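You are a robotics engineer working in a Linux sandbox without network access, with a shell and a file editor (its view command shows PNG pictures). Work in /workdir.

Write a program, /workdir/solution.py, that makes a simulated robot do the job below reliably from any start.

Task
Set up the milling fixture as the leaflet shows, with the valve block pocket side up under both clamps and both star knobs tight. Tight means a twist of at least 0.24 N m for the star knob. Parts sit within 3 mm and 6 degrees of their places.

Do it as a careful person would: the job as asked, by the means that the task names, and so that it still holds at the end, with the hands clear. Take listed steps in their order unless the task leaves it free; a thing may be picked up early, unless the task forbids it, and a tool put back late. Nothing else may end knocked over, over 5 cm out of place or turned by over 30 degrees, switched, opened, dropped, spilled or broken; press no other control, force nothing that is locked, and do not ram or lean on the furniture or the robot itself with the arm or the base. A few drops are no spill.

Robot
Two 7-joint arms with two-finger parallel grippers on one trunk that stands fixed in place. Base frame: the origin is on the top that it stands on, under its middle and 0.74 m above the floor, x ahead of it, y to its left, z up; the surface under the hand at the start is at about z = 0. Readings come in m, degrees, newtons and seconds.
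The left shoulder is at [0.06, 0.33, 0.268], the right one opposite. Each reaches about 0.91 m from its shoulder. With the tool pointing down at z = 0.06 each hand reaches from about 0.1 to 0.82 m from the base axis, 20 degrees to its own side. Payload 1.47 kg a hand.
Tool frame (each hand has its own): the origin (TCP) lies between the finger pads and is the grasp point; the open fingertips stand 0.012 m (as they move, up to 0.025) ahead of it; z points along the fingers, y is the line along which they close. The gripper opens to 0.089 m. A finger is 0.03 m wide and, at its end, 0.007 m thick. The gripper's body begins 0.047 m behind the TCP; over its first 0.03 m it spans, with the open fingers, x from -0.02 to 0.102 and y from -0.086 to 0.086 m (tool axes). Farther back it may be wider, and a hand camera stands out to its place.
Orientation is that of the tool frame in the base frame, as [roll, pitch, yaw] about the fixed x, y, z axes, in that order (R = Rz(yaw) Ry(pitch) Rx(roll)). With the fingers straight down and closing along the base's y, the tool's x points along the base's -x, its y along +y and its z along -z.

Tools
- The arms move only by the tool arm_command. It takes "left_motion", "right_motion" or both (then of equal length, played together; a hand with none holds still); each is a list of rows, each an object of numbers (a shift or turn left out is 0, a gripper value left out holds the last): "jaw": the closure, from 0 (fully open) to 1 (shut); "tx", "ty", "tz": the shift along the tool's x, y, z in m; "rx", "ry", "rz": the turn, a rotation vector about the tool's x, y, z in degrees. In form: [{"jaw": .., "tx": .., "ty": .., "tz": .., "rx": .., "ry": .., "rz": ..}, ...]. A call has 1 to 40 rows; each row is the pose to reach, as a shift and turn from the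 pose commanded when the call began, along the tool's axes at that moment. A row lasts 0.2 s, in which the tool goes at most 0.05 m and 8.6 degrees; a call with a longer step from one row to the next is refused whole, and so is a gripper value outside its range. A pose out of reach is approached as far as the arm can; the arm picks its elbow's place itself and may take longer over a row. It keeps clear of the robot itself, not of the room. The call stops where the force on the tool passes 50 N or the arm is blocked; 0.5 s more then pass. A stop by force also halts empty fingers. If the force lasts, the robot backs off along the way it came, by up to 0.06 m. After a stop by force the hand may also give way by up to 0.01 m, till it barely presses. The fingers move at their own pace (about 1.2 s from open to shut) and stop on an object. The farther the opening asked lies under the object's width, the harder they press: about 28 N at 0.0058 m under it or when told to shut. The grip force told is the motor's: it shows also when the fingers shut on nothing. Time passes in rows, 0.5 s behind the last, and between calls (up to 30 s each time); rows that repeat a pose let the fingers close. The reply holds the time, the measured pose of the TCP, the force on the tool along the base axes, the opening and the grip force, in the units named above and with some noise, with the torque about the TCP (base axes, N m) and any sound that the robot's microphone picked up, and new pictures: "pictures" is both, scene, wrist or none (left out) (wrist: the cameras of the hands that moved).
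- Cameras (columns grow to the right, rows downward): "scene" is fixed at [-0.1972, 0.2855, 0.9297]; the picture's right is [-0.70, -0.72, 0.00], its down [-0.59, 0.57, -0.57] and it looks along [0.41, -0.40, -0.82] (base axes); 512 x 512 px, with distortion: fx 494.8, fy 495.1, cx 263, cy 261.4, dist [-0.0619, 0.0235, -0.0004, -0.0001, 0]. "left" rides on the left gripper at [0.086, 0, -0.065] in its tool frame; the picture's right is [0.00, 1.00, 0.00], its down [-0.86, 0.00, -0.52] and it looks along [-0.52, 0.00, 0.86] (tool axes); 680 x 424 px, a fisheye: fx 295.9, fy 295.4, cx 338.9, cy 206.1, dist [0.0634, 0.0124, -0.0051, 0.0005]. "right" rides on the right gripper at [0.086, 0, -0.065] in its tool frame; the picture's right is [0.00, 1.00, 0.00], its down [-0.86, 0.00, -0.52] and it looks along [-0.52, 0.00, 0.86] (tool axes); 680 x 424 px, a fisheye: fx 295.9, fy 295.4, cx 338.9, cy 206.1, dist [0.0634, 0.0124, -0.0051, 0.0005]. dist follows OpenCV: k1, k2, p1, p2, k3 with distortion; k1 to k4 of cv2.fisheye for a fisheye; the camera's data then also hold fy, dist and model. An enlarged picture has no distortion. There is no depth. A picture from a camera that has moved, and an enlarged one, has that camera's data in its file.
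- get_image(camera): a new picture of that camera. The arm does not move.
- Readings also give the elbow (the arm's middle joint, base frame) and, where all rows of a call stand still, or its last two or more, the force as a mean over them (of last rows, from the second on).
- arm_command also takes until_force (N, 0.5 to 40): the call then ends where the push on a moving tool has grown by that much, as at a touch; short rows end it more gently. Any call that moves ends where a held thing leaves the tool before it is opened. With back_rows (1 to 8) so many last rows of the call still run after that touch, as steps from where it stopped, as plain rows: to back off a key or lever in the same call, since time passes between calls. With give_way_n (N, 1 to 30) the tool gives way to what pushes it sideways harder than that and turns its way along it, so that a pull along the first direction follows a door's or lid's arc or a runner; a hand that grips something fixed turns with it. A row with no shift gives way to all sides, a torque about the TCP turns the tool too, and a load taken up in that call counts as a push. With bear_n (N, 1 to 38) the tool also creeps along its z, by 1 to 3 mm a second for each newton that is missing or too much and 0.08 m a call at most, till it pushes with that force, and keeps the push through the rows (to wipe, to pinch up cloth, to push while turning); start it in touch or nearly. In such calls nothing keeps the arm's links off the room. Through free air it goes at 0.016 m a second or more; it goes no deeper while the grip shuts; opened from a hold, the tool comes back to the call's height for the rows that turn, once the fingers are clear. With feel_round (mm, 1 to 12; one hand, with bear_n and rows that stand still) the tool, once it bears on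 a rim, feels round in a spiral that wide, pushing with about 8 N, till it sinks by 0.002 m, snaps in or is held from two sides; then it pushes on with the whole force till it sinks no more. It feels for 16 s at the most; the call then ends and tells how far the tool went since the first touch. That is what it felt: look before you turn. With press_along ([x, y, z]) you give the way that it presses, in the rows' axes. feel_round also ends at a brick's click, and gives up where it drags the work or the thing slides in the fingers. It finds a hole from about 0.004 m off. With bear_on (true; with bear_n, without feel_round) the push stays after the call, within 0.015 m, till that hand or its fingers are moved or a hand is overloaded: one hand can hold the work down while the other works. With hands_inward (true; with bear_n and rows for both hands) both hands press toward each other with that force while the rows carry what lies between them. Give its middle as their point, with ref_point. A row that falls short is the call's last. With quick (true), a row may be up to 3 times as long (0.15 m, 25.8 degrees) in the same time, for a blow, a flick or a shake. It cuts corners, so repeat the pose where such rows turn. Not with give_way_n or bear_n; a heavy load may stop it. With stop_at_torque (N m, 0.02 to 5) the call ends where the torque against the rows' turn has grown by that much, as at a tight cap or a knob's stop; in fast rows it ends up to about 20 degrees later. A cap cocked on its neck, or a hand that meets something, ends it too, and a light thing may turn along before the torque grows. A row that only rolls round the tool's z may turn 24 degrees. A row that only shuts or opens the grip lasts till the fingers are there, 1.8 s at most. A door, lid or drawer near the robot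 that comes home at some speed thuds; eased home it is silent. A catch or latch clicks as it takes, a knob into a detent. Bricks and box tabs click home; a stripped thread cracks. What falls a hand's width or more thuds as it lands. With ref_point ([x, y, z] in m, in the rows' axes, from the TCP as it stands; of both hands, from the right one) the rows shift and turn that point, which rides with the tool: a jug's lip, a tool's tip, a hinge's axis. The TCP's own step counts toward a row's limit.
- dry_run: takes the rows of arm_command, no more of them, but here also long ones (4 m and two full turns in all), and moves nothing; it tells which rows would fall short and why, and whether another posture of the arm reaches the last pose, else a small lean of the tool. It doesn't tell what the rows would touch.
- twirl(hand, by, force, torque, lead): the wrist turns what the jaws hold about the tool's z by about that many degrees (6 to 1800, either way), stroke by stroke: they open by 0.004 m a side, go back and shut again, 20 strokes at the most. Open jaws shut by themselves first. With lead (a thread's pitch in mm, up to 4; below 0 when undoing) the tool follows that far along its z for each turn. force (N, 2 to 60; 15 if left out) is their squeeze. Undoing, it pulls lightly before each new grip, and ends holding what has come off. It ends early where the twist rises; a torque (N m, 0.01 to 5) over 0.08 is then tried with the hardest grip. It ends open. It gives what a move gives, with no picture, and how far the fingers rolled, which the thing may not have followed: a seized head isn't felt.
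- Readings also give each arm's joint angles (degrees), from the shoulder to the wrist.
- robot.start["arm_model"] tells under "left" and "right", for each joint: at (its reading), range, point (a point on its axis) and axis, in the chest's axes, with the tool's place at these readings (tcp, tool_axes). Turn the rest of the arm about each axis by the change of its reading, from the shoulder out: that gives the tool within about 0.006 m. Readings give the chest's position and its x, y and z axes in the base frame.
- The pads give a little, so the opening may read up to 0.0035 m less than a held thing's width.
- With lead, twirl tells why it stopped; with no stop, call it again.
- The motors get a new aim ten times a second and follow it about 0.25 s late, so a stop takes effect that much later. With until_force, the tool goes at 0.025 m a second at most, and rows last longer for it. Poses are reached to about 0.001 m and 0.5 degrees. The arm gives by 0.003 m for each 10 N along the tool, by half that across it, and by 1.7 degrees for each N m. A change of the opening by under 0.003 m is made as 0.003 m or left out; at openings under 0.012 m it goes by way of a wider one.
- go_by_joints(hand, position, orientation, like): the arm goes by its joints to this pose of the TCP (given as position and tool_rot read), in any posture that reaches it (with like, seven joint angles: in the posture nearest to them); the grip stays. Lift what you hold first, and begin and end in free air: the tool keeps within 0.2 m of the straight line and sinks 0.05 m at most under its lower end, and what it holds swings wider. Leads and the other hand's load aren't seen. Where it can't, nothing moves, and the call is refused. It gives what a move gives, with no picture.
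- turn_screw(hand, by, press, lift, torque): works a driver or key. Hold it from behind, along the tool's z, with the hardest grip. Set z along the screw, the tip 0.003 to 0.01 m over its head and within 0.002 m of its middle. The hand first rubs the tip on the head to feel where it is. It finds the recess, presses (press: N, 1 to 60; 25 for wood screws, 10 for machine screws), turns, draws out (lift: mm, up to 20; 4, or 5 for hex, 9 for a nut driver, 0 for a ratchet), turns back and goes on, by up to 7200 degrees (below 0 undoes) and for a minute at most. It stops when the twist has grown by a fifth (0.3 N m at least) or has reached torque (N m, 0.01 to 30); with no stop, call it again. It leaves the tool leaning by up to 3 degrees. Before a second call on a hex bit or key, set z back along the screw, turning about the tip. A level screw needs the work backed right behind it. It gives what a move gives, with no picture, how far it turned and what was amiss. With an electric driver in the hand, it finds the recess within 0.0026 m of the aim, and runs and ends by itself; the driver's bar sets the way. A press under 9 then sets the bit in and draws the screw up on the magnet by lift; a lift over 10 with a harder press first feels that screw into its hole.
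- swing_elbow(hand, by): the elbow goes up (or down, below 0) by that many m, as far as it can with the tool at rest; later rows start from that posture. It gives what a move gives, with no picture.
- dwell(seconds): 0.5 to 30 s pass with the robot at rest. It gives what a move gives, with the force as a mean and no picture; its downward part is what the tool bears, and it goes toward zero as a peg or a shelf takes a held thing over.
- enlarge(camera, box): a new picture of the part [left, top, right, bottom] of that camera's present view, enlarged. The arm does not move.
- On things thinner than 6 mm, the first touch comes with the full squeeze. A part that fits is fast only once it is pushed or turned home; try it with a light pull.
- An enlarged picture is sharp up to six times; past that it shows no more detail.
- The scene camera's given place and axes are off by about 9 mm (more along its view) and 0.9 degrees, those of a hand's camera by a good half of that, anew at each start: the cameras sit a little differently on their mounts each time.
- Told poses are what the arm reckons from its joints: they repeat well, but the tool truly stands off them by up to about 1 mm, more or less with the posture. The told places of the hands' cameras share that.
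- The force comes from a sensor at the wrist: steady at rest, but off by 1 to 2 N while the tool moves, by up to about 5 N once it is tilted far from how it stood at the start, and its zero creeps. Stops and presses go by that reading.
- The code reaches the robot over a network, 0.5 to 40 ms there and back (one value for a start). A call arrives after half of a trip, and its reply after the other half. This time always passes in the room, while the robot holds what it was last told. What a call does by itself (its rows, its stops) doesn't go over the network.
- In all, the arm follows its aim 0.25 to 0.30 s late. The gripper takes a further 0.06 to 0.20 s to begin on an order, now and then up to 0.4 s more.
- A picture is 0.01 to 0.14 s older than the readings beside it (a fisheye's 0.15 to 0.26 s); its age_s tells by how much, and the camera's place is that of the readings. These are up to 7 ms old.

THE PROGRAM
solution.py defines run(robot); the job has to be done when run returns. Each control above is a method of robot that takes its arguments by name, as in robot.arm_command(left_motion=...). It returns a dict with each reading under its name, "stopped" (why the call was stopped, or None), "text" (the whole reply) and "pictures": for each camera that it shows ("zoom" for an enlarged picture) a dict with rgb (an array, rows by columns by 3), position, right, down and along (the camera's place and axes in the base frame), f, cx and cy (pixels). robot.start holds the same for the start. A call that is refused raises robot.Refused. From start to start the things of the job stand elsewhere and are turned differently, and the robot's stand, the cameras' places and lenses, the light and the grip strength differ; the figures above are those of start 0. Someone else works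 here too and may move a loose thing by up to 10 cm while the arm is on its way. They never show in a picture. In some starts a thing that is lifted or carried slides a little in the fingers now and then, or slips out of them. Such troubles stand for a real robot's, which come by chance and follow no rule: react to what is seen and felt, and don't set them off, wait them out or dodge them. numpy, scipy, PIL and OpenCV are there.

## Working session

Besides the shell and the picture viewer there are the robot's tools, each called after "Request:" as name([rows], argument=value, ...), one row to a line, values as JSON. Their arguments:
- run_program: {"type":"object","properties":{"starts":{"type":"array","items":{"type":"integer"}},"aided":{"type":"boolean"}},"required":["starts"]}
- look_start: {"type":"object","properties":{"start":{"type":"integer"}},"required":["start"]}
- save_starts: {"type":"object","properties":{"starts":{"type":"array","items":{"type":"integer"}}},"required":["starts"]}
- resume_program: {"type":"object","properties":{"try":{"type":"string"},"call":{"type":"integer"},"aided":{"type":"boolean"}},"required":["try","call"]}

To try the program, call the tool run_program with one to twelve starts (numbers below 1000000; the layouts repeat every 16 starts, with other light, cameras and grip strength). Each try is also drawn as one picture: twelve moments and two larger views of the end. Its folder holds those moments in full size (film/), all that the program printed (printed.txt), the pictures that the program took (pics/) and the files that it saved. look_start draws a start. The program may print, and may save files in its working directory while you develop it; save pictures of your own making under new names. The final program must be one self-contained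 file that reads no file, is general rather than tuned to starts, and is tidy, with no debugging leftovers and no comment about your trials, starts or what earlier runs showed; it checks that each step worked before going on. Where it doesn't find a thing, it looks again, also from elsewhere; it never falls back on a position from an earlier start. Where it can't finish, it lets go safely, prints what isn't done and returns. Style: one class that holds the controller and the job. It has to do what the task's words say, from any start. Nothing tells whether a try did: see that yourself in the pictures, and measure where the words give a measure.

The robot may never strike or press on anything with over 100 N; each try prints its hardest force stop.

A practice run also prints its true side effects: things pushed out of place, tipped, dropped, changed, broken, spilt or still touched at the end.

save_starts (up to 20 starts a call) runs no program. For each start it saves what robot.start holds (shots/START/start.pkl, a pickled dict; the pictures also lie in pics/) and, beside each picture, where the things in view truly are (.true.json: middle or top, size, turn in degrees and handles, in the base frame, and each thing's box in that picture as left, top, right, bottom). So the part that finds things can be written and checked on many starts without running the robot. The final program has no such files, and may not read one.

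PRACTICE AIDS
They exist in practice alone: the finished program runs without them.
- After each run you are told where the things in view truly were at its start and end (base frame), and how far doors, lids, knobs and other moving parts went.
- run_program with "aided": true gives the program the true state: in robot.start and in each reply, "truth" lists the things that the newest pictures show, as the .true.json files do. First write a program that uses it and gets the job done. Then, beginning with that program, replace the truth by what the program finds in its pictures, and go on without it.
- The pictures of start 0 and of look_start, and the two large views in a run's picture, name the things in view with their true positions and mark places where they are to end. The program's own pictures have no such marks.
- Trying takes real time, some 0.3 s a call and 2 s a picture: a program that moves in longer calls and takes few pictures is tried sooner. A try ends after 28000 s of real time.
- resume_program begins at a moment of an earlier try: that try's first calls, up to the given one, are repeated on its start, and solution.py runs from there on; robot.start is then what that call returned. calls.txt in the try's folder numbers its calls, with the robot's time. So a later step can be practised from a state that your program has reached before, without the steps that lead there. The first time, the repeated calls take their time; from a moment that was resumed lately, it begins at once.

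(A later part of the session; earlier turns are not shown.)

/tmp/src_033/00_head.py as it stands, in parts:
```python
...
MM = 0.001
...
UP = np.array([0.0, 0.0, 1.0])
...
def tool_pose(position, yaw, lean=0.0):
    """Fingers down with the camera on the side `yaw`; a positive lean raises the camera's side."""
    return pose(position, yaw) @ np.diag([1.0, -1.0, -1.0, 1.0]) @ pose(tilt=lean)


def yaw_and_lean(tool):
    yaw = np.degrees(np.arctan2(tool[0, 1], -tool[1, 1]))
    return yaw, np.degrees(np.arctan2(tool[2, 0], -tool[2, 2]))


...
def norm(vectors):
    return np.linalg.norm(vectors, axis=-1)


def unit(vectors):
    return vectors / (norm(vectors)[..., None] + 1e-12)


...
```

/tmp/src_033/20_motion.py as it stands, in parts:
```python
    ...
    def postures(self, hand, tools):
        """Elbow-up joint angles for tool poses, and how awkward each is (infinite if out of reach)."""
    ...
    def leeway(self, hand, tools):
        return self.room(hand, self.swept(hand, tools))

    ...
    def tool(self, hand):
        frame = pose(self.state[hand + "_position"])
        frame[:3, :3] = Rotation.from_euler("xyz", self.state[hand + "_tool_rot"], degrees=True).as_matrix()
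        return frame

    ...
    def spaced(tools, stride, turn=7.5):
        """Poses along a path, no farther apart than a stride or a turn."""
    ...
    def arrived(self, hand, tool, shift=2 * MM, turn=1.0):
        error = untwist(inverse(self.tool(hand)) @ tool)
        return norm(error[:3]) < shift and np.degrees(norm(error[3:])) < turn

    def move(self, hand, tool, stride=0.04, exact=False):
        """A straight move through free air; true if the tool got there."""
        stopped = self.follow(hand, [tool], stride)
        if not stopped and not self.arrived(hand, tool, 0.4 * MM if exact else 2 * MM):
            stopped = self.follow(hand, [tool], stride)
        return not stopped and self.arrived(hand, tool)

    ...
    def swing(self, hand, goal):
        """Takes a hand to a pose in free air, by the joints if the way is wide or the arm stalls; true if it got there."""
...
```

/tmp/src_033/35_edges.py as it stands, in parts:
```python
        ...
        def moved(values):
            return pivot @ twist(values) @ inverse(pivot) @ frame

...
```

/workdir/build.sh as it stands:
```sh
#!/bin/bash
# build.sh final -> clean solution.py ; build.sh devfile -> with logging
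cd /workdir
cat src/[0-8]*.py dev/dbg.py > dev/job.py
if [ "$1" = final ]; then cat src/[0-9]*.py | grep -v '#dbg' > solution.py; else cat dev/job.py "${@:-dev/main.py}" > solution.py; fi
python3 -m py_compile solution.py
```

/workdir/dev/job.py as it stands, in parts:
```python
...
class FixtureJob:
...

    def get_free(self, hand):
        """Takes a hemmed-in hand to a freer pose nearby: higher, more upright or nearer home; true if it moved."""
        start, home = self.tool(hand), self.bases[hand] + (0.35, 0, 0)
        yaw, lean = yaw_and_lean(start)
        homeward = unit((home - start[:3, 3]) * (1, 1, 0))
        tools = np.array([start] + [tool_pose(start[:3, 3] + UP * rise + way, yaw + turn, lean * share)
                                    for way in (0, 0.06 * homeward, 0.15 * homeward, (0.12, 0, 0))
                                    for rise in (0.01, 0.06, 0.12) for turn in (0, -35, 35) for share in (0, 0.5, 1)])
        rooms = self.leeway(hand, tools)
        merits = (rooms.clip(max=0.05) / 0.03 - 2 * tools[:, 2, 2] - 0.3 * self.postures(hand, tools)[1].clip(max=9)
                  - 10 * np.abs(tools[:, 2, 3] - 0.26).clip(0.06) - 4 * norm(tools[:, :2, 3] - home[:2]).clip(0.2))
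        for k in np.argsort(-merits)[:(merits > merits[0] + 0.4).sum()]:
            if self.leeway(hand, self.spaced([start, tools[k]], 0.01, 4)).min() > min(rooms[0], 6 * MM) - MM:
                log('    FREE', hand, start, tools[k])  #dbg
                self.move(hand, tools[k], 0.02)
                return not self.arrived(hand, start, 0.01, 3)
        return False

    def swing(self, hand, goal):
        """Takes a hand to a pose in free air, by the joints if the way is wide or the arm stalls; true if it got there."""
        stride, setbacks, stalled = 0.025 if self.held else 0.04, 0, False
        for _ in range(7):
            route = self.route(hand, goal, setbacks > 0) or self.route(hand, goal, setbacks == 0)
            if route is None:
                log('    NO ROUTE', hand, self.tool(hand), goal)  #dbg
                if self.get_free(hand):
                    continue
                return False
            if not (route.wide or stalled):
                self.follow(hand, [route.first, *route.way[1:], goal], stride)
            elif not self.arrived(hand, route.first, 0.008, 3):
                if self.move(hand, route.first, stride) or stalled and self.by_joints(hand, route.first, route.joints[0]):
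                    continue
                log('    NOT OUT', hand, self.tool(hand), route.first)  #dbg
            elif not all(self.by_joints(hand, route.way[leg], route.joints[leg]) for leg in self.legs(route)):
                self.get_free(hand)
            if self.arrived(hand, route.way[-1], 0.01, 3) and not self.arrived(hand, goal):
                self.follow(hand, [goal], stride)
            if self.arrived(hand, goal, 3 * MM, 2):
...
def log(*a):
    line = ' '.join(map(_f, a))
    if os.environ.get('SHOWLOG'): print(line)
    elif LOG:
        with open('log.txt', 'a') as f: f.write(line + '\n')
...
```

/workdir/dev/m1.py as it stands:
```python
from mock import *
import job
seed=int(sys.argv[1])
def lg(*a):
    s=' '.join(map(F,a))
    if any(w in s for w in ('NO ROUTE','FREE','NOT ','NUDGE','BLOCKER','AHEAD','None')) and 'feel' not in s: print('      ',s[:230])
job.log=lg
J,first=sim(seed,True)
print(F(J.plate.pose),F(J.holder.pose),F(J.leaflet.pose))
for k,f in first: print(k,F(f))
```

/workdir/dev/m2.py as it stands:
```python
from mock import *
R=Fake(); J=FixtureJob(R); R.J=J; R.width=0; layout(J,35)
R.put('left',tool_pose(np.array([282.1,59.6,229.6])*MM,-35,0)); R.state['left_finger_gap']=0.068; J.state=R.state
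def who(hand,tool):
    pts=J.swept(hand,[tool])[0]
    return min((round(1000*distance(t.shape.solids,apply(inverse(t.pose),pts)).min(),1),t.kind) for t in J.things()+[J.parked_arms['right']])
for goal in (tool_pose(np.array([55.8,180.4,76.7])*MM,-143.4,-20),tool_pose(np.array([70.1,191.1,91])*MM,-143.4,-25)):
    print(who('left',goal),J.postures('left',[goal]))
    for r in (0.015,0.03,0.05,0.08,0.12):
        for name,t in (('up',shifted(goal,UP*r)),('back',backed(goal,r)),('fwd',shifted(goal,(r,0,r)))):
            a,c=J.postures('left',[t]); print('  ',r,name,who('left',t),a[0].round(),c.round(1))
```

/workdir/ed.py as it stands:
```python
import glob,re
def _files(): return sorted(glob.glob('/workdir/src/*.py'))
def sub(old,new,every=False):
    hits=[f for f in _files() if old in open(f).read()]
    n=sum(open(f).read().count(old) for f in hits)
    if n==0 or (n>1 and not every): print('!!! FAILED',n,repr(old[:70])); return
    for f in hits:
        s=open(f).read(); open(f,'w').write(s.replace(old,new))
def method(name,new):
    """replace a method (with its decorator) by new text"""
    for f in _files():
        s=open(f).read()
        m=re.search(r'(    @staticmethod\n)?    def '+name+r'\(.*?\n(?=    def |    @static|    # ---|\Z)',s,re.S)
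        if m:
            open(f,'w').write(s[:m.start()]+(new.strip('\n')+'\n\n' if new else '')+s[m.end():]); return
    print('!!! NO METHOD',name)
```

```bash
cd /workdir/dev; python3 m2.py; cat ../tmp/m0a.txt ../tmp/m0b.txt | sort -n
```

```text
(np.float64(19.5), 'mast guard') (array([[107.5425, -41.3916,   0.    , 177.1094, -13.1851,  61.3649, -27.7724]]), array([1.9862]))
   0.015 up (np.float64(19.5), 'mast guard') [108. -45.   0. 176. -13.  66. -29.] [1.8]
   0.015 back (np.float64(16.5), 'mast guard') [109. -43.   0. 175. -12.  65. -28.] [1.7]
   0.015 fwd (np.float64(19.5), 'mast guard') [104. -46.   0. 177. -14.  66. -32.] [1.9]
   0.03 up (np.float64(19.5), 'mast guard') [108. -47.   0. 174. -12.  70. -29.] [1.6]
   0.03 back (np.float64(13.4), 'mast guard') [110. -44.   0. 173. -12.  68. -28.] [1.4]
   0.03 fwd (np.float64(19.5), 'mast guard') [100. -50.   0. 176. -14.  70. -37.] [1.8]
   0.05 up (np.float64(19.5), 'mast guard') [109. -50.   0. 172. -12.  75. -30.] [1.3]
   0.05 back (np.float64(9.3), 'mast guard') [111. -45.   0. 170. -11.  72. -27.] [1.]
   0.05 fwd (np.float64(8.4), 'column guard') [ 95. -54.   0. 174. -15.  74. -43.] [1.5]
   0.08 up (np.float64(19.5), 'mast guard') [109. -53.   0. 168. -11.  82. -31.] [0.8]
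   0.08 back (np.float64(3.2), 'mast guard') [113. -45.   0. 165. -10.  78. -27.] [0.6]
   0.08 fwd (np.float64(5.0), 'column guard') [ 86. -58.   0. 171. -17.  78. -52.] [1.1]
   0.12 up (np.float64(19.5), 'mast guard') [110. -55.   0. 162. -11.  90. -32.] [0.4]
   0.12 back (np.float64(-4.9), 'mast guard') [115. -45.   0. 159.  -9.  84. -26.] [0.3]
   0.12 fwd (np.float64(22.1), 'column guard') [ 75. -58.   0. 165. -19.  81. -64.] [0.5]
(np.float64(16.7), 'mast guard') (array([[108.1716, -42.6869,   0.    , 175.4884, -15.1543,  68.7434, -27.0075]]), array([1.7322]))
   0.015 up (np.float64(16.7), 'mast guard') [109. -46.   0. 174. -15.  73. -28.] [1.5]
   0.015 back (np.float64(12.9), 'mast guard') [109. -43.   0. 173. -14.  72. -27.] [1.4]
   0.015 fwd (np.float64(14.1), 'column guard') [105. -47.   0. 175. -16.  73. -31.] [1.6]
   0.03 up (np.float64(16.7), 'mast guard') [109. -48.   0. 173. -14.  77. -29.] [1.3]
   0.03 back (np.float64(9.2), 'mast guard') [111. -44.   0. 171. -14.  75. -27.] [1.1]
   0.03 fwd (np.float64(6.2), 'column guard') [101. -51.   0. 174. -17.  76. -36.] [1.5]
   0.05 up (np.float64(11.3), 'column guard') [109. -50.   0. 170. -14.  82. -29.] [1.]
   0.05 back (np.float64(4.1), 'mast guard') [112. -44.   0. 168. -13.  78. -26.] [0.8]
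   0.05 fwd (np.float64(-0.9), 'column guard') [ 95. -55.   0. 173. -19.  80. -42.] [1.3]
   0.08 up (np.float64(7.7), 'column guard') [110. -53.   0. 166. -13.  88. -30.] [0.6]
   0.08 back (np.float64(-3.4), 'mast guard') [114. -44.   0. 163. -12.  83. -26.] [0.5]
   0.08 fwd (np.float64(0.5), 'column guard') [ 87. -57.   0. 169. -21.  83. -51.] [0.9]
   0.12 up (np.float64(7.7), 'column guard') [111. -54.   0. 160. -13.  95. -32.] [0.3]
   0.12 back (np.float64(-13.5), 'mast guard') [116. -42.   0. 156. -11.  89. -25.] [0.3]
   0.12 fwd (np.float64(22.1), 'column guard') [ 76. -57.   0. 164. -23.  85. -63.] [0.4]
3 OK  ['relay post'] 57s
4 OK  [] 46s
5 OK  [] 37s
6 OK  ['relay block'] 51s
7 OK  ['relay knob', 'relay knob'] 51s
8 OK  [] 44s
9 OK  ['relay button', 'relay button'] 59s
10 OK  ['relay knob'] 44s
11 OK  ['relay button', 'relay thick pin', 'relay clamp', 'relay knob'] 72s
12 OK  ['relay ball', 'relay ball'] 57s
13 OK  ['relay knob'] 47s
14 OK  ['relay button', 'relay button', 'relay block', 'relay post', 'relay washer', 'relay knob'] 83s
15 OK  ['relay knob', 'relay button', 'relay button', 'relay knob'] 61s
16 OK  ['cost9'] 46s
17 OK  ['relay button', 'cost12', 'relay button'] 64s
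18 OK  [] 42s
19 OK  ['relay button', 'relay knob'] 46s
20 OK  [] 46s
21 OK  ['relay button', 'relay knob', 'relay knob'] 54s
22 OK  ['nopick block', 'nopick block', 'nopick block', 'nopick block', 'nopick block', 'nopick block', 'relay block'] 102s
23 OK  ['relay post', 'relay knob'] 64s
24 OK  ['relay button', 'relay button', 'relay knob'] 64s
25 OK  ['relay block', 'relay clamp'] 84s
26 OK  [] 42s
27 OK  ['relay knob'] 43s
28 OK  ['relay button'] 46s
29 OK  ['relay clamp', 'relay knob'] 53s
30 OK  [] 57s
31 OK  ['relay post', 'relay knob'] 45s
32 OK  ['relay thick pin', 'relay knob'] 48s
33 OK  ['relay button', 'relay button', 'relay button', 'relay clamp', 'relay knob', 'relay knob'] 73s
34 OK  ['relay knob'] 50s
35 FAIL Not done: the block would not go into its seat ['nopick block', 'nopick block', 'nopick block', 'nopick block', 'nopick block', 'nopick block', 'nopick block', 'nopick block', 'nopick block', 'nopick block', 'nopick block', 'nopick block', 'nopick block', 'nopick block'] 236s
36 OK  [] 51s
37 OK  ['relay button', 'relay button', 'relay post', 'relay post', 'relay knob'] 79s
38 OK  [] 48s
39 OK  ['relay button', 'relay button', 'relay button'] 64s
40 OK  ['relay button', 'relay button'] 56s
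41 OK  ['relay knob'] 55s
42 OK  ['relay washer', 'relay ball'] 49s
43 OK  ['relay knob'] 69s
44 OK  ['relay button', 'relay button'] 48s
45 OK  ['relay post'] 58s
46 OK  ['relay clamp'] 51s
48 OK  ['relay knob'] 50s
50 OK  ['nopick block', 'nopick block', 'cost10', 'relay knob', 'relay ball'] 85s
52 OK  ['relay knob', 'relay knob'] 57s
54 OK  ['relay button', 'relay button', 'relay button', 'relay knob'] 76s
56 OK  ['relay clamp'] 67s
```

```bash
cd /workdir; kill -- -$(cat /tmp/bash_jobs.1000/43079848b6b0/pid); cat > tmp/e.py <<'EOF'
from ed import *
method('get_free', '''    def freer_pose(self, hand, start):
        """A freer pose in a clear line from a hemmed-in one: higher, more upright or nearer home; or None."""
        home = self.bases[hand] + (0.35, 0, 0)
        yaw, lean = yaw_and_lean(start)
        homeward = unit((home - start[:3, 3]) * (1, 1, 0))
        tools = np.array([start] + [tool_pose(start[:3, 3] + UP * rise + way, yaw + turn, lean * share)
                                    for way in (0, 0.06 * homeward, 0.15 * homeward, (0.12, 0, 0))
                                    for rise in (0.01, 0.06, 0.12) for turn in (0, -35, 35) for share in (0, 0.5, 1)])
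        rooms = self.leeway(hand, tools)
        merits = (rooms.clip(max=0.05) / 0.03 - 2 * tools[:, 2, 2] - 0.3 * self.postures(hand, tools)[1].clip(max=9)
                  - 10 * np.abs(tools[:, 2, 3] - 0.26).clip(0.06) - 4 * norm(tools[:, :2, 3] - home[:2]).clip(0.2))
        for k in np.argsort(-merits)[:(merits > merits[0] + 0.4).sum()]:
            if self.leeway(hand, self.spaced([start, tools[k]], 0.01, 4)).min() > min(rooms[0], 6 * MM) - MM:
                return tools[k]
        return None

    def get_free(self, hand):
        """Takes a hemmed-in hand to a freer pose; true if it moved."""
        start = self.tool(hand)
        freer = self.freer_pose(hand, start)
        if freer is not None:
            log('    FREE', hand, start, freer)  #dbg
            self.move(hand, freer, 0.02)
        return not self.arrived(hand, start, 0.01, 3)
''')
sub('''                if self.get_free(hand):
                    continue
                return False
''','''                if self.get_free(hand):
                    continue
                gate = self.freer_pose(hand, goal)
                log('    FREE GATE', gate)  #dbg
                return gate is not None and self.swing(hand, gate) and self.move(hand, goal, 0.02)
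''')
EOF
PYTHONPATH=. python3 tmp/e.py; ./build.sh; cd dev; (python3 m1.py 35 > ../tmp/a35.txt 2>&1 &) ; python3 m1.py 22 > ../tmp/a22.txt 2>&1; sleep 20; grep -vE "^(knob|clamp|button|post|ball|washer|thi)" ../tmp/a35.txt | head -60; echo; head -60 ../tmp/a22.txt
```

```text
   button [ 349. -142.   12.] left direct 3.0 <[ 347.4 -140.    41.9] yaw -56.1 lean -10.0> True
   button [ 186. -314.   12.] left direct 4.4 <[ 186.3 -313.2   43.6] yaw 49.6 lean -30.0> True
   button [ 468. -330.   12.] right direct 3.2 <[ 466.4 -329.9   41.9] yaw -9.0 lean -10.0> True
   thick pin [351. -56.  23.] right direct 1.4 <[349.9 -57.7  43.1] yaw 55.8 lean -10.0> True
   thin pin [ 316. -322.   29.] left direct 1.4 <[ 316.2 -321.9   49.6] yaw -71.9 lean 0.0> True
           NO ROUTE left <[218.  -76.  109.6] yaw -70.0 lean -0.0> <[ 55.8 180.4  76.7] yaw -143.4 lean -20.0>
           FREE left <[218.  -76.  109.6] yaw -70.0 lean -0.0> <[282.1  59.6 229.6] yaw -35.0 lean -0.0>
           NO ROUTE left <[282.1  59.6 229.6] yaw -35.0 lean -0.0> <[ 55.8 180.4  76.7] yaw -143.4 lean -20.0>
           FREE GATE <[175.8 180.4 196.7] yaw -108.4 lean -20.0>
   block [ 70. 191.  12.] left direct 4.8 <[ 69.5 190.6  29.8] yaw -143.4 lean -20.0> True
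           NO ROUTE left <[ 69.5 190.6  41.8] yaw -143.4 lean -20.0> <[230.  -50.1 109.8] yaw -90.0 lean -20.0>
           FREE left <[ 69.5 190.6  41.8] yaw -143.4 lean -20.0> <[189.5 190.6 161.8] yaw -108.4 lean -20.0>
   post [ 438. -269.   28.] right direct 1.5 <[ 439.6 -269.1   41.8] yaw 9.9 lean -10.0> True
   post [ 178. -447.   10.] right RELAY 7.9 <[ 184.1 -445.2   30.7] yaw 16.3 lean -25.0> True
   post [ 520. -430.   28.] right direct 2.3 <[ 520.9 -435.4   45.9] yaw -80.0 lean -20.0> True
   clamp [121. 105.   6.] right direct 1.3 <[118.3 108.7  28.7] yaw 127.6 lean -10.0> True
   clamp [543. 380.   6.] left direct 3.3 <[541.7 379.6  26.6] yaw -152.0 lean 0.0> True
   washer [ 366. -262.   32.] left direct 4.2 <[ 366.3 -262.3   55.5] yaw -61.9 lean 0.0> True
   washer [ 374. -314.   32.] left direct 5.2 <[ 373.6 -313.8   55.5] yaw -61.9 lean 0.0> True
   knob [263. 248.  14.] right direct 1.3 <[262.7 248.2  29.3] yaw 89.9 lean 0.0> True
   knob [201. 312.  14.] right RELAY 2.3 <[206.6 308.6  32.4] yaw -35.7 lean -30.0> True
   knob [200. 170.  14.] right direct 1.7 <[200.  170.   29.3] yaw 40.0 lean 0.0> True
   ball [ 230. -469.   28.] right direct 2.3 <[ 230.4 -469.1   43.1] yaw -22.8 lean -20.0> True
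The fixture is set up and both knobs are tight.
35 FAIL  ['relay post', 'relay knob'] 49s
<[230. -50.   0.] yaw 90.0 z [0. 0. 1.]> <[ 319.8 -347.7    0. ] yaw -81.9 z [ 0. -0.  1.]> <[427.5  37.    9. ] yaw 7.1 z [-0.859 -0.108  0.5  ]>
block <[ 69.6 190.7   0. ] yaw 36.6 z [0. 0. 1.]>

   button [179. -88.  12.] left direct 3.2 <[176.6 -87.9  41.9] yaw 3.5 lean -10.0> True
   button [106.   3.  12.] left direct 3.7 <[106.3   2.9  43.6] yaw -12.6 lean -30.0> True
   button [ 147. -402.   12.] right direct 7.3 <[ 146.3 -407.5   43.7] yaw -96.9 lean -40.0> True
   thick pin [ 434. -442.   23.] right direct 1.5 <[ 431.6 -440.7   43.1] yaw -28.5 lean -10.0> True
   thin pin [ 268. -333.   29.] left direct 1.8 <[ 267.9 -333.4   49.6] yaw -83.0 lean 0.0> True
           NO ROUTE left <[268.  -76.  109.6] yaw -70.0 lean -0.0> <[ 39.2 165.6  79.6] yaw -161.9 lean -30.0>
           FREE left <[268.  -76.  109.6] yaw -70.0 lean -0.0> <[317.5  65.6 229.6] yaw -35.0 lean -0.0>
           NO ROUTE left <[317.5  65.6 229.6] yaw -35.0 lean -0.0> <[ 39.2 165.6  79.6] yaw -161.9 lean -30.0>
           FREE GATE <[159.2 165.6 199.6] yaw -126.9 lean 0.0>
   block [ 76. 178.  12.] left direct 4.4 <[ 67.7 174.9  27.7] yaw -161.9 lean -30.0> True
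           NO ROUTE left <[ 67.7 174.9  39.7] yaw -161.9 lean -30.0> <[280.  -59.1 107.7] yaw -90.0 lean -30.0>
           FREE left <[ 67.7 174.9  39.7] yaw -161.9 lean -30.0> <[187.7 174.9 159.7] yaw -126.9 lean -15.0>
   post [ 156. -240.   28.] left direct 2.2 <[ 166.3 -236.4   43.2] yaw 18.5 lean -20.0> True
   post [ 137. -446.   28.] right direct 3.3 <[ 141.3 -452.5   44.2] yaw -59.7 lean -30.0> True
   clamp [314. 234.   6.] right direct 1.0 <[313.1 234.6  26.6] yaw 125.4 lean 0.0> True
   clamp [241. 357.   6.] right direct 4.3 <[241.  357.6  22.5] yaw -22.6 lean -20.0> True
   washer [ 319. -275.   32.] left direct 4.4 <[ 319.1 -274.7   55.5] yaw -63.0 lean 0.0> True
   washer [ 325. -326.   32.] left direct 4.2 <[ 325.4 -326.3   55.5] yaw -73.0 lean 0.0> True
   knob [386. 183.  14.] right direct 1.2 <[385.9 182.6  29.3] yaw 28.5 lean 0.0> True
   knob [411. 329.  14.] left direct 1.9 <[410.8 329.2  29.3] yaw -29.0 lean 0.0> True
   ball [ 467. -369.   28.] right direct 2.4 <[ 466.3 -372.3   41.8] yaw -94.9 lean -10.0> True
The fixture is set up and both knobs are tight.
22 FAIL  [] 49s
<[280. -50.   0.] yaw 90.0 z [0. 0. 1.]> <[ 271.1 -359.2    0. ] yaw -83.0 z [ 0. -0.  1.]> <[ 462.  -132.3    9. ] yaw 2.5 z [-0.865 -0.037  0.5  ]>
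washer <[ 319.1 -274.7   29. ] yaw -83.0 z [0. 0. 1.]>
washer <[ 325.4 -326.3   29. ] yaw -83.0 z [0. 0. 1.]>
thin pin <[ 267.9 -333.4    6. ] yaw -83.0 z [0. 0. 1.]>
block <[ 76.3 177.7   0. ] yaw 18.1 z [0. 0. 1.]>
clamp <[241.4 357.4   0. ] yaw 67.4 z [0. 0. 1.]>
clamp <[313.6 233.8   0. ] yaw -54.6 z [0. 0. 1.]>
knob <[385.9 182.6   0. ] yaw 148.5 z [0. 0. 1.]>
knob <[410.8 329.2   0. ] yaw 151.0 z [0. 0. 1.]>
button <[ 146.9 -402.4    0. ] yaw -146.9 z [0. 0. 1.]>
button <[178.6 -87.8   0. ] yaw -96.5 z [0. 0. 1.]>
button <[106.   3.   0.] yaw 167.4 z [0. 0. 1.]>
thick pin <[ 433.8 -441.9    0. ] yaw 51.5 z [0. 0. 1.]>
post <[ 156.1 -239.9    0. ] yaw 138.5 z [0. 0. 1.]>
post <[ 137.5 -445.9    0. ] yaw -99.7 z [0. 0. 1.]>
ball <[ 466.5 -369.3    0. ] yaw 135.1 z [0. 0. 1.]>
```

```bash
cd /workdir; cat src/30_camera.py src/35_edges.py
```

```text
    # -------------------------------------------------------------------------------------- cameras

    @staticmethod
    def told_camera(picture):
        frame = pose(picture["position"])
        frame[:3, :3] = Rotation.from_matrix(np.array([picture["right"], picture["down"], picture["along"]]).T).as_matrix()
        return frame

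    def camera(self, view):
        return view.told @ self.mount_errors[view.hand]

    @staticmethod
    def pixels(lens, points):
        """Projects points given in the camera's frame."""
        if lens.get("model") == "fisheye":
            aside = norm(points[..., :2]) + 1e-12
            angle = np.arctan2(aside, points[..., 2])
            scale = angle * np.polyval(np.r_[lens["dist"][::-1], 1], angle ** 2) / aside
        else:
            scale = 1 / np.maximum(points[..., 2], 1e-3)
        return points[..., :2] * scale[..., None] * (lens["f"], lens.get("fy", lens["f"])) + (lens["cx"], lens["cy"])

    def project(self, view, points):
        return self.pixels(view.lens, apply(inverse(self.camera(view)), points))

    def on_level(self, view, pixels, height):
        """Where the rays through pixels of an enlarged picture meet a level plane."""
        camera, lens = self.camera(view), view.lens
        flat = (np.asarray(pixels, float) - (lens["cx"], lens["cy"])) / lens["f"]
        rays = np.concatenate([flat, np.ones(flat.shape[:-1] + (1,))], -1) @ camera[:3, :3].T
        return camera[:3, 3] + rays * ((height - camera[2, 3]) / np.minimum(rays[..., 2:], -0.05))

    def photograph(self, hand, points=None):
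        """A picture from a hand: enlarged round the given points, else the camera's whole view."""
        self.state = self.robot.dwell(seconds=0.5)
        if points is None:
            lens = self.robot.get_image(camera=hand)["pictures"][hand]
        else:
            camera = self.tool(hand) @ self.mounts[hand] @ self.mount_errors[hand]
            seen = self.pixels(self.lenses[hand], apply(inverse(camera), points))
            size = np.array(self.lenses[hand]["rgb"].shape[1::-1])
            half = np.clip(np.ptp(seen, axis=0).max() / 2, 55, 170)
            centre = np.clip((seen.min(0) + seen.max(0)) / 2, half, size - half)
            window = [int(v) for v in np.r_[centre - half, centre + half]]
            lens = self.robot.enlarge(camera=hand, box=window)["pictures"]["zoom"]
        return Record(hand=hand, lens=lens, told=self.told_camera(lens), tool=self.tool(hand), gap=self.gap(hand),
                      held=self.held and Record(**vars(self.held)), cache={},
                      joints={side: np.array(self.state[side + "_joint angles"]) for side in HANDS})

    def viewpoints(self, target, span, slant=0, hands=HANDS, lowest=0.0):
        """Reachable tool poses that look at a target from a distance, best first; `slant` is from the vertical."""
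        found = []
        for hand in hands:
            tools, costs = [], []
            for lean in (31, 20, 10, 0, -10, -20):
                for yaw in range(0, 360, 15):
                    camera = tool_pose((0, 0, 0), yaw, lean) @ self.mounts[hand]
                    sight = camera[:3, :3] @ unit(np.array([0, -0.1, 1]))
                    tools.append(tool_pose(target - span * sight - camera[:3, 3], yaw, lean))
                    costs.append(abs(np.degrees(np.arccos(-sight[2])) - slant) / 15)
            tools = np.array(tools)
            costs = costs + self.postures(hand, tools)[1] + 0.5 * (hand in self.parked)
            costs += 0.4 * np.abs(wrap(np.array([yaw_and_lean(t)[0] for t in tools]) - yaw_and_lean(self.tool(hand))[0])) / 180
            good = np.flatnonzero(np.isfinite(costs) & (tools[:, 2, 3] >= lowest))
            if len(good):
                room = np.minimum(*self.clearance(hand, tools[good], FULL_GAP))
                eyes = (tools[good] @ self.mounts[hand])[:, None, :3, 3]
                sights = target + UP * 0.006 + unit(eyes - target) * np.geomspace(0.006, 0.8 * span, 14)[:, None]
                costs[good] += 2 * (self.room(hand, sights, self.parts, table=False) < 0)
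                found += [Record(hand=hand, tool=tools[k], cost=costs[k]) for k in good[room > TRAVEL_ROOM]]
        return sorted(found, key=lambda viewpoint: viewpoint.cost)

    # ---------------------------------------------------------------------------------- edge fitting

    @staticmethod
    def colours(view):
        """The picture as log brightness and two log colour ratios."""
        if "colours" not in view.cache:
            red, green, blue = cv2.split(np.log(view.lens["rgb"].astype(np.float32) + 16))
            view.cache["colours"] = cv2.merge([(red + green + blue) / 3, red - blue, 2 * green - red - blue])
        return view.cache["colours"]

    def edge_map(self, view, level):
        """Edge strength, and edge direction as a doubled-angle vector, at a pyramid level."""
        if level not in view.cache:
            image = self.colours(view) * np.float32([1, 0.7, 0.4])
            for _ in range(level):
                image = cv2.pyrDown(image)
            image = cv2.GaussianBlur(image, (0, 0), 1.1 if level == 0 else 0.7)
            gx, gy = (cv2.Sobel(image, cv2.CV_32F, k, 1 - k, scale=1 / 8) for k in (1, 0))
            xx, xy, yy = (gx * gx).sum(2), (gx * gy).sum(2), (gy * gy).sum(2)
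            floor = max(2.5 * np.sqrt(np.percentile((xx + yy)[::3, ::3], 40)), 0.008 * 1.4 ** level)
            soft = cv2.morphologyEx(xx + yy, cv2.MORPH_OPEN, cv2.getStructuringElement(cv2.MORPH_ELLIPSE, (9, 9)))
            floor = floor ** 2 + 3 * np.minimum(soft, 4 * floor ** 2)
            view.cache[level] = Record(strength=np.sqrt((xx + yy) / floor),
                                       direction=cv2.merge([xx - yy, 2 * xy]) / (xx + yy + floor)[..., None],
                                       tensor=cv2.merge([xx, xy, yy]) / floor[..., None])
        return view.cache[level]

    @staticmethod
    def sample(image, pixels):
        """Bilinear values of an image at pixels (n x m x 2); zero outside it."""
        pixels = np.clip(pixels, -9, 9999).astype(np.float32)
        return np.concatenate([cv2.remap(image, pixels[k:k + 30000], None, cv2.INTER_LINEAR)
                               for k in range(0, len(pixels), 30000)])

    def paint(self, view, mask, frame, clouds, value=1):
        """Fills the outlines of convex point clouds, given in a frame, into a mask of the picture."""
        to_camera = inverse(self.camera(view)) @ frame
        for cloud in clouds:
            points = apply(to_camera, cloud)
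            points = points[points[:, 2] > 0.004]
            if len(points) > 2:
                outline = cv2.convexHull(np.clip(self.pixels(view.lens, points), -2e4, 2e4).astype(np.int32))
                cv2.fillConvexPoly(mask, outline, value)
        return mask

    def blank(self, view):
        return np.zeros(view.lens["rgb"].shape[:2], np.uint8)

    def unobstructed(self, view):
        """Where the picture shows the room rather than the hand or what it holds."""
        if "open" not in view.cache:
            mask = self.paint(view, self.blank(view), view.tool, [box_points(b, 10) for b in finger_boxes(view.gap) + [HAND_BOXES[0]]])
            if view.held:
                self.paint(view, mask, view.tool @ view.held.in_hand, view.held.part.shape.corners)
            for hand, angles in view.joints.items():
                joints = self.chain(hand, angles[None])[1][0]
                self.paint(view, mask, np.eye(4), [(joints[pair, None] + LINK_BALL).reshape(-1, 3)
                                                   for pair in ([1, 2], [2, 3], [3, 4])])
            rows, columns = np.indices(mask.shape)
            rim = norm(self.pixels(view.lens, np.array([np.tan(LENS_FIELD), 0, 1])) - (view.lens["cx"], view.lens["cy"]))
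            mask[np.hypot(columns - view.lens["cx"], rows - view.lens["cy"]) > rim] = 1
            spread = view.lens["f"] * (0.02 if view.hand in self.calibrated else 0.07)
            view.cache["open"] = (cv2.distanceTransform(1 - mask, cv2.DIST_L2, 3) > spread).astype(np.float32)
        return view.cache["open"]

    def outline(self, view, thing, frame, others=(), limit=400):
        """The edge points of a thing that a view should show, in the thing's frame, with their weights."""
        model = thing.shape
        eye = apply(inverse(frame), self.camera(view)[:3, 3])
        sight = unit(eye - model.points)
        one, other = (model.one * sight).sum(1), (model.other * sight).sum(1)
        rim = (one > 0) != (other > 0)
        chosen = np.flatnonzero(rim | (model.sharp & (one > 0.1) & (other > 0.1)))
        weights = (model.length * np.where(rim, 1, 0.5) * norm(np.cross(model.tangents, sight)))[chosen]
        if len(chosen) > limit:
            marks = np.cumsum(weights)
            chosen = chosen[np.searchsorted(marks, (np.arange(limit) + 0.5) * marks[-1] / limit)]
            weights = np.full(limit, marks[-1] / limit)
        rays = model.points[chosen, None] + sight[chosen, None] * RAY_STEPS[:, None]
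        seen = distance(model.solids, rays).min(1) > -0.8 * MM
        chosen, weights, rays = chosen[seen], weights[seen], rays[seen]
        across = unit(np.cross(model.tangents[chosen], unit(eye - model.middle)))
        weights = weights / (0.4 + 2 * (across @ across.T) ** 16 @ weights / (weights.sum() + 1e-9))
        seen = np.ones(len(chosen), bool)
        for blocker in others:
            if blocker is not thing and norm(middle(blocker) - frame[:3, 3]) < blocker.shape.reach + 2 * model.reach + 0.05:
                seen &= distance(blocker.shape.solids, apply(inverse(blocker.pose) @ frame, rays)).min(1) > -0.5 * MM
        return Record(points=model.points[chosen[seen]], tangents=model.tangents[chosen[seen]], weights=weights[seen],
                      whole=weights.sum())

    def drawn(self, view, outline, frames):
        """Pixels of an outline at several poses, with the edge normals there."""
        frames = inverse(self.camera(view)) @ np.asarray(frames)
        turn = frames[:, :3, :3].transpose(0, 2, 1)
        points = outline.points @ turn + frames[:, None, :3, 3]
        pixels = self.pixels(view.lens, points)
        along = unit(self.pixels(view.lens, points + 0.3 * MM * outline.tangents @ turn) - pixels)
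        return pixels, along[..., ::-1] * (1, -1)

    def agreement(self, view, pixels, normals, level):
        """How well the picture's edges lie along model edges, point by point, from -1 to 1."""
        found = self.sample(self.edge_map(view, level).direction, pixels / 2 ** level)
        x, y = normals[..., 0], normals[..., 1]
        return found[..., 0] * (x * x - y * y) + found[..., 1] * 2 * x * y

    def openness(self, view, thing, pixels):
        if view.held and thing is view.held.part:
            return self.sample(np.ones_like(self.unobstructed(view)), pixels)
        return self.sample(self.unobstructed(view), pixels)

    def scale(self, view, point):
        """Pixels per metre at a point."""
        return view.lens["f"] / norm(self.camera(view)[:3, 3] - point)

    def match(self, view, thing, frame, others=()):
        """The mean edge agreement of a thing at a pose, the share of it in view, and its length in view (mm)."""
        outline = self.outline(view, thing, frame, others)
        if len(outline.points) < 5:
            return Record(score=0.0, share=0.0, length=0.0)
        pixels, normals = self.drawn(view, outline, [frame])
        weights = outline.weights * self.openness(view, thing, pixels)[0]
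        level = int(self.scale(view, frame[:3, 3]) > 5000)
        shifts = np.array([-1, 0, 1])[:, None, None] * 2 ** level
        score = self.agreement(view, pixels + shifts * normals, normals, level).max(0)
        return Record(score=score @ weights / (weights.sum() + 1e-9), share=weights.sum() / outline.whole,
                      length=weights.sum())

    def covers(self, view, thing, frame, pixel, shifts=np.zeros((1, 3))):
        """For each of some level shifts, whether a thing at a pose then lies on the ray through a pixel."""
        heights = apply(frame, thing.shape.hull)[:, 2]
        ray = np.linspace(*(self.on_level(view, pixel, height) for height in (heights.min(), heights.max())), 12)
        return distance(thing.shape.solids, apply(inverse(frame), ray - shifts[:, None])).min(1) < 2.5 * MM

    def sweep(self, view, thing, frames, axes, span, others=(), step=None, pixel=None):
        """Slides each pose along two axes (base frame) over a span; gives the best place and score of each.

        With a pixel, only those places count at which the thing covers it.
        """
        scale = self.scale(view, frames[0][:3, 3])
        step = step or max(span / 14, 1.2 / scale)
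        level = int(np.clip(np.log2(step * scale / 1.1), 0, 4))
        ticks = np.arange(-int(span / step), int(span / step) + 1) * step
        grid = np.stack(np.meshgrid(ticks, ticks), -1).reshape(-1, 2)
        found = []
        for frame in frames:
            outline = self.outline(view, thing, frame, others, 110)
            if len(outline.points) < 5:
                continue
            pixels, normals = self.drawn(view, outline, [frame] + [shifted(frame, axis * MM) for axis in axes])
            spots = pixels[0] + np.tensordot(grid / MM, pixels[1:] - pixels[0], 1)
            weights = outline.weights * self.openness(view, thing, spots)
            scores = (self.agreement(view, spots, normals[0], level) * weights).sum(1)
            scores /= np.maximum(weights.sum(1), max(0.7 * outline.weights.sum(), 0.4 * outline.whole))
            best = np.argsort(-scores)
            if pixel:
                best = best[:120][self.covers(view, thing, frame, pixel, grid[best[:120]] @ np.asarray(axes))]
            found += [(scores[k], shifted(frame, grid[k] @ np.asarray(axes))) for k in best[:1]]
        return sorted(found, key=lambda entry: -entry[0])

    def edge_hits(self, view, thing, frame, others, reach):
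        """For the visible edge points of a thing, the nearest clear edge of the picture within `reach` pixels."""
        outline = self.outline(view, thing, frame, others, 1500 if thing.kind == "plate" else 400)
        if len(outline.points) == 0:
            return Record(points=np.zeros((0, 3)), normals=np.zeros((0, 2)), pixels=np.zeros((0, 2)), weights=np.zeros(0))
        pixels, normals = (values[0] for values in self.drawn(view, outline, [frame]))
        level = int(np.clip(np.log2(reach / 3), 0, 3))
        ticks = np.linspace(-reach, reach, 25)
        tensor = self.sample(self.edge_map(view, level).tensor, (pixels[:, None] + ticks[:, None] * normals[:, None]) / 2 ** level)
        x, y = normals[:, :1], normals[:, 1:]
        across = np.sqrt(np.maximum(tensor[..., 0] * x * x + 2 * tensor[..., 1] * x * y + tensor[..., 2] * y * y, 0))
        clean = across ** 2 / (tensor[..., 0] + tensor[..., 2] + 1)
        peak = (across[:, 1:-1] >= across[:, :-2]) & (across[:, 1:-1] > across[:, 2:])
        merit = peak * (clean ** 2 * across ** 0.3 * np.exp(-(ticks / reach) ** 2))[:, 1:-1]
        row, best = np.arange(len(pixels)), merit.argmax(1) + 1
        before, at, after = (across[row, best + k] for k in (-1, 0, 1))
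        offset = ticks[best] + (ticks[1] - ticks[0]) * np.clip(0.5 * (before - after) / (before - 2 * at + after - 1e-9), -1, 1)
        weights = outline.weights / outline.weights.mean() * peak[row, best - 1] * clean[row, best] ** 2
        return Record(points=outline.points, normals=normals, pixels=pixels + offset[:, None] * normals,
                      weights=weights * self.openness(view, thing, pixels[None])[0])

    def settle(self, views, thing, poses, spread, others=(), reach=2 * MM):
        """Fits parameters, held near zero by their spreads, so that a thing's edges meet those of the pictures.

        `poses(values)` gives the thing's pose as each of the views should show it.
        """
        spread = np.array(spread, float)
        values = np.zeros(len(spread))
        for stage in (1, 0.6, 0.35, 0.2, 0.0, 0.0):
            frames = poses(values)
            reaches = [max(stage * reach * self.scale(view, frame[:3, 3]), 2.0) for view, frame in zip(views, frames)]
            hits = [self.edge_hits(view, thing, frame, others, r) for view, frame, r in zip(views, frames, reaches)]
            weights = np.concatenate([hit.weights for hit in hits])

            def misses(trial):
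                return np.concatenate([((self.project(view, apply(frame, hit.points)) - hit.pixels) * hit.normals).sum(1) / (0.3 * r)
                                       for view, frame, hit, r in zip(views, poses(trial), hits, reaches)])

            miss = misses(values)
            slope = np.stack([(misses(values + 0.01 * step) - miss) / 0.01 for step in np.diag(spread)], 1)
            change = np.zeros(len(spread))
            for _ in range(6):
                trust = EDGE_TRUST * weights / (1 + (miss + slope @ change) ** 2) ** 2
                change = -np.linalg.solve(slope.T * trust @ slope + np.eye(len(spread)), slope.T * trust @ miss + values / spread)
            values = values + change * spread
        return values

    def refine(self, views, thing, frame, spread, others=(), reach=2 * MM):
        """The pose that fits best; the spreads are for shifts along and turns about the base axes."""
        spread = np.maximum(np.array(spread, float), 1e-4) * np.r_[[MM] * 3, [np.radians(1)] * 3]
        pivot = pose(apply(frame, thing.shape.middle))

        def moved(values):
            return pivot @ twist(values) @ inverse(pivot) @ frame

        return moved(self.settle(views, thing, lambda values: [moved(values)] * len(views), spread, others, reach))
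```

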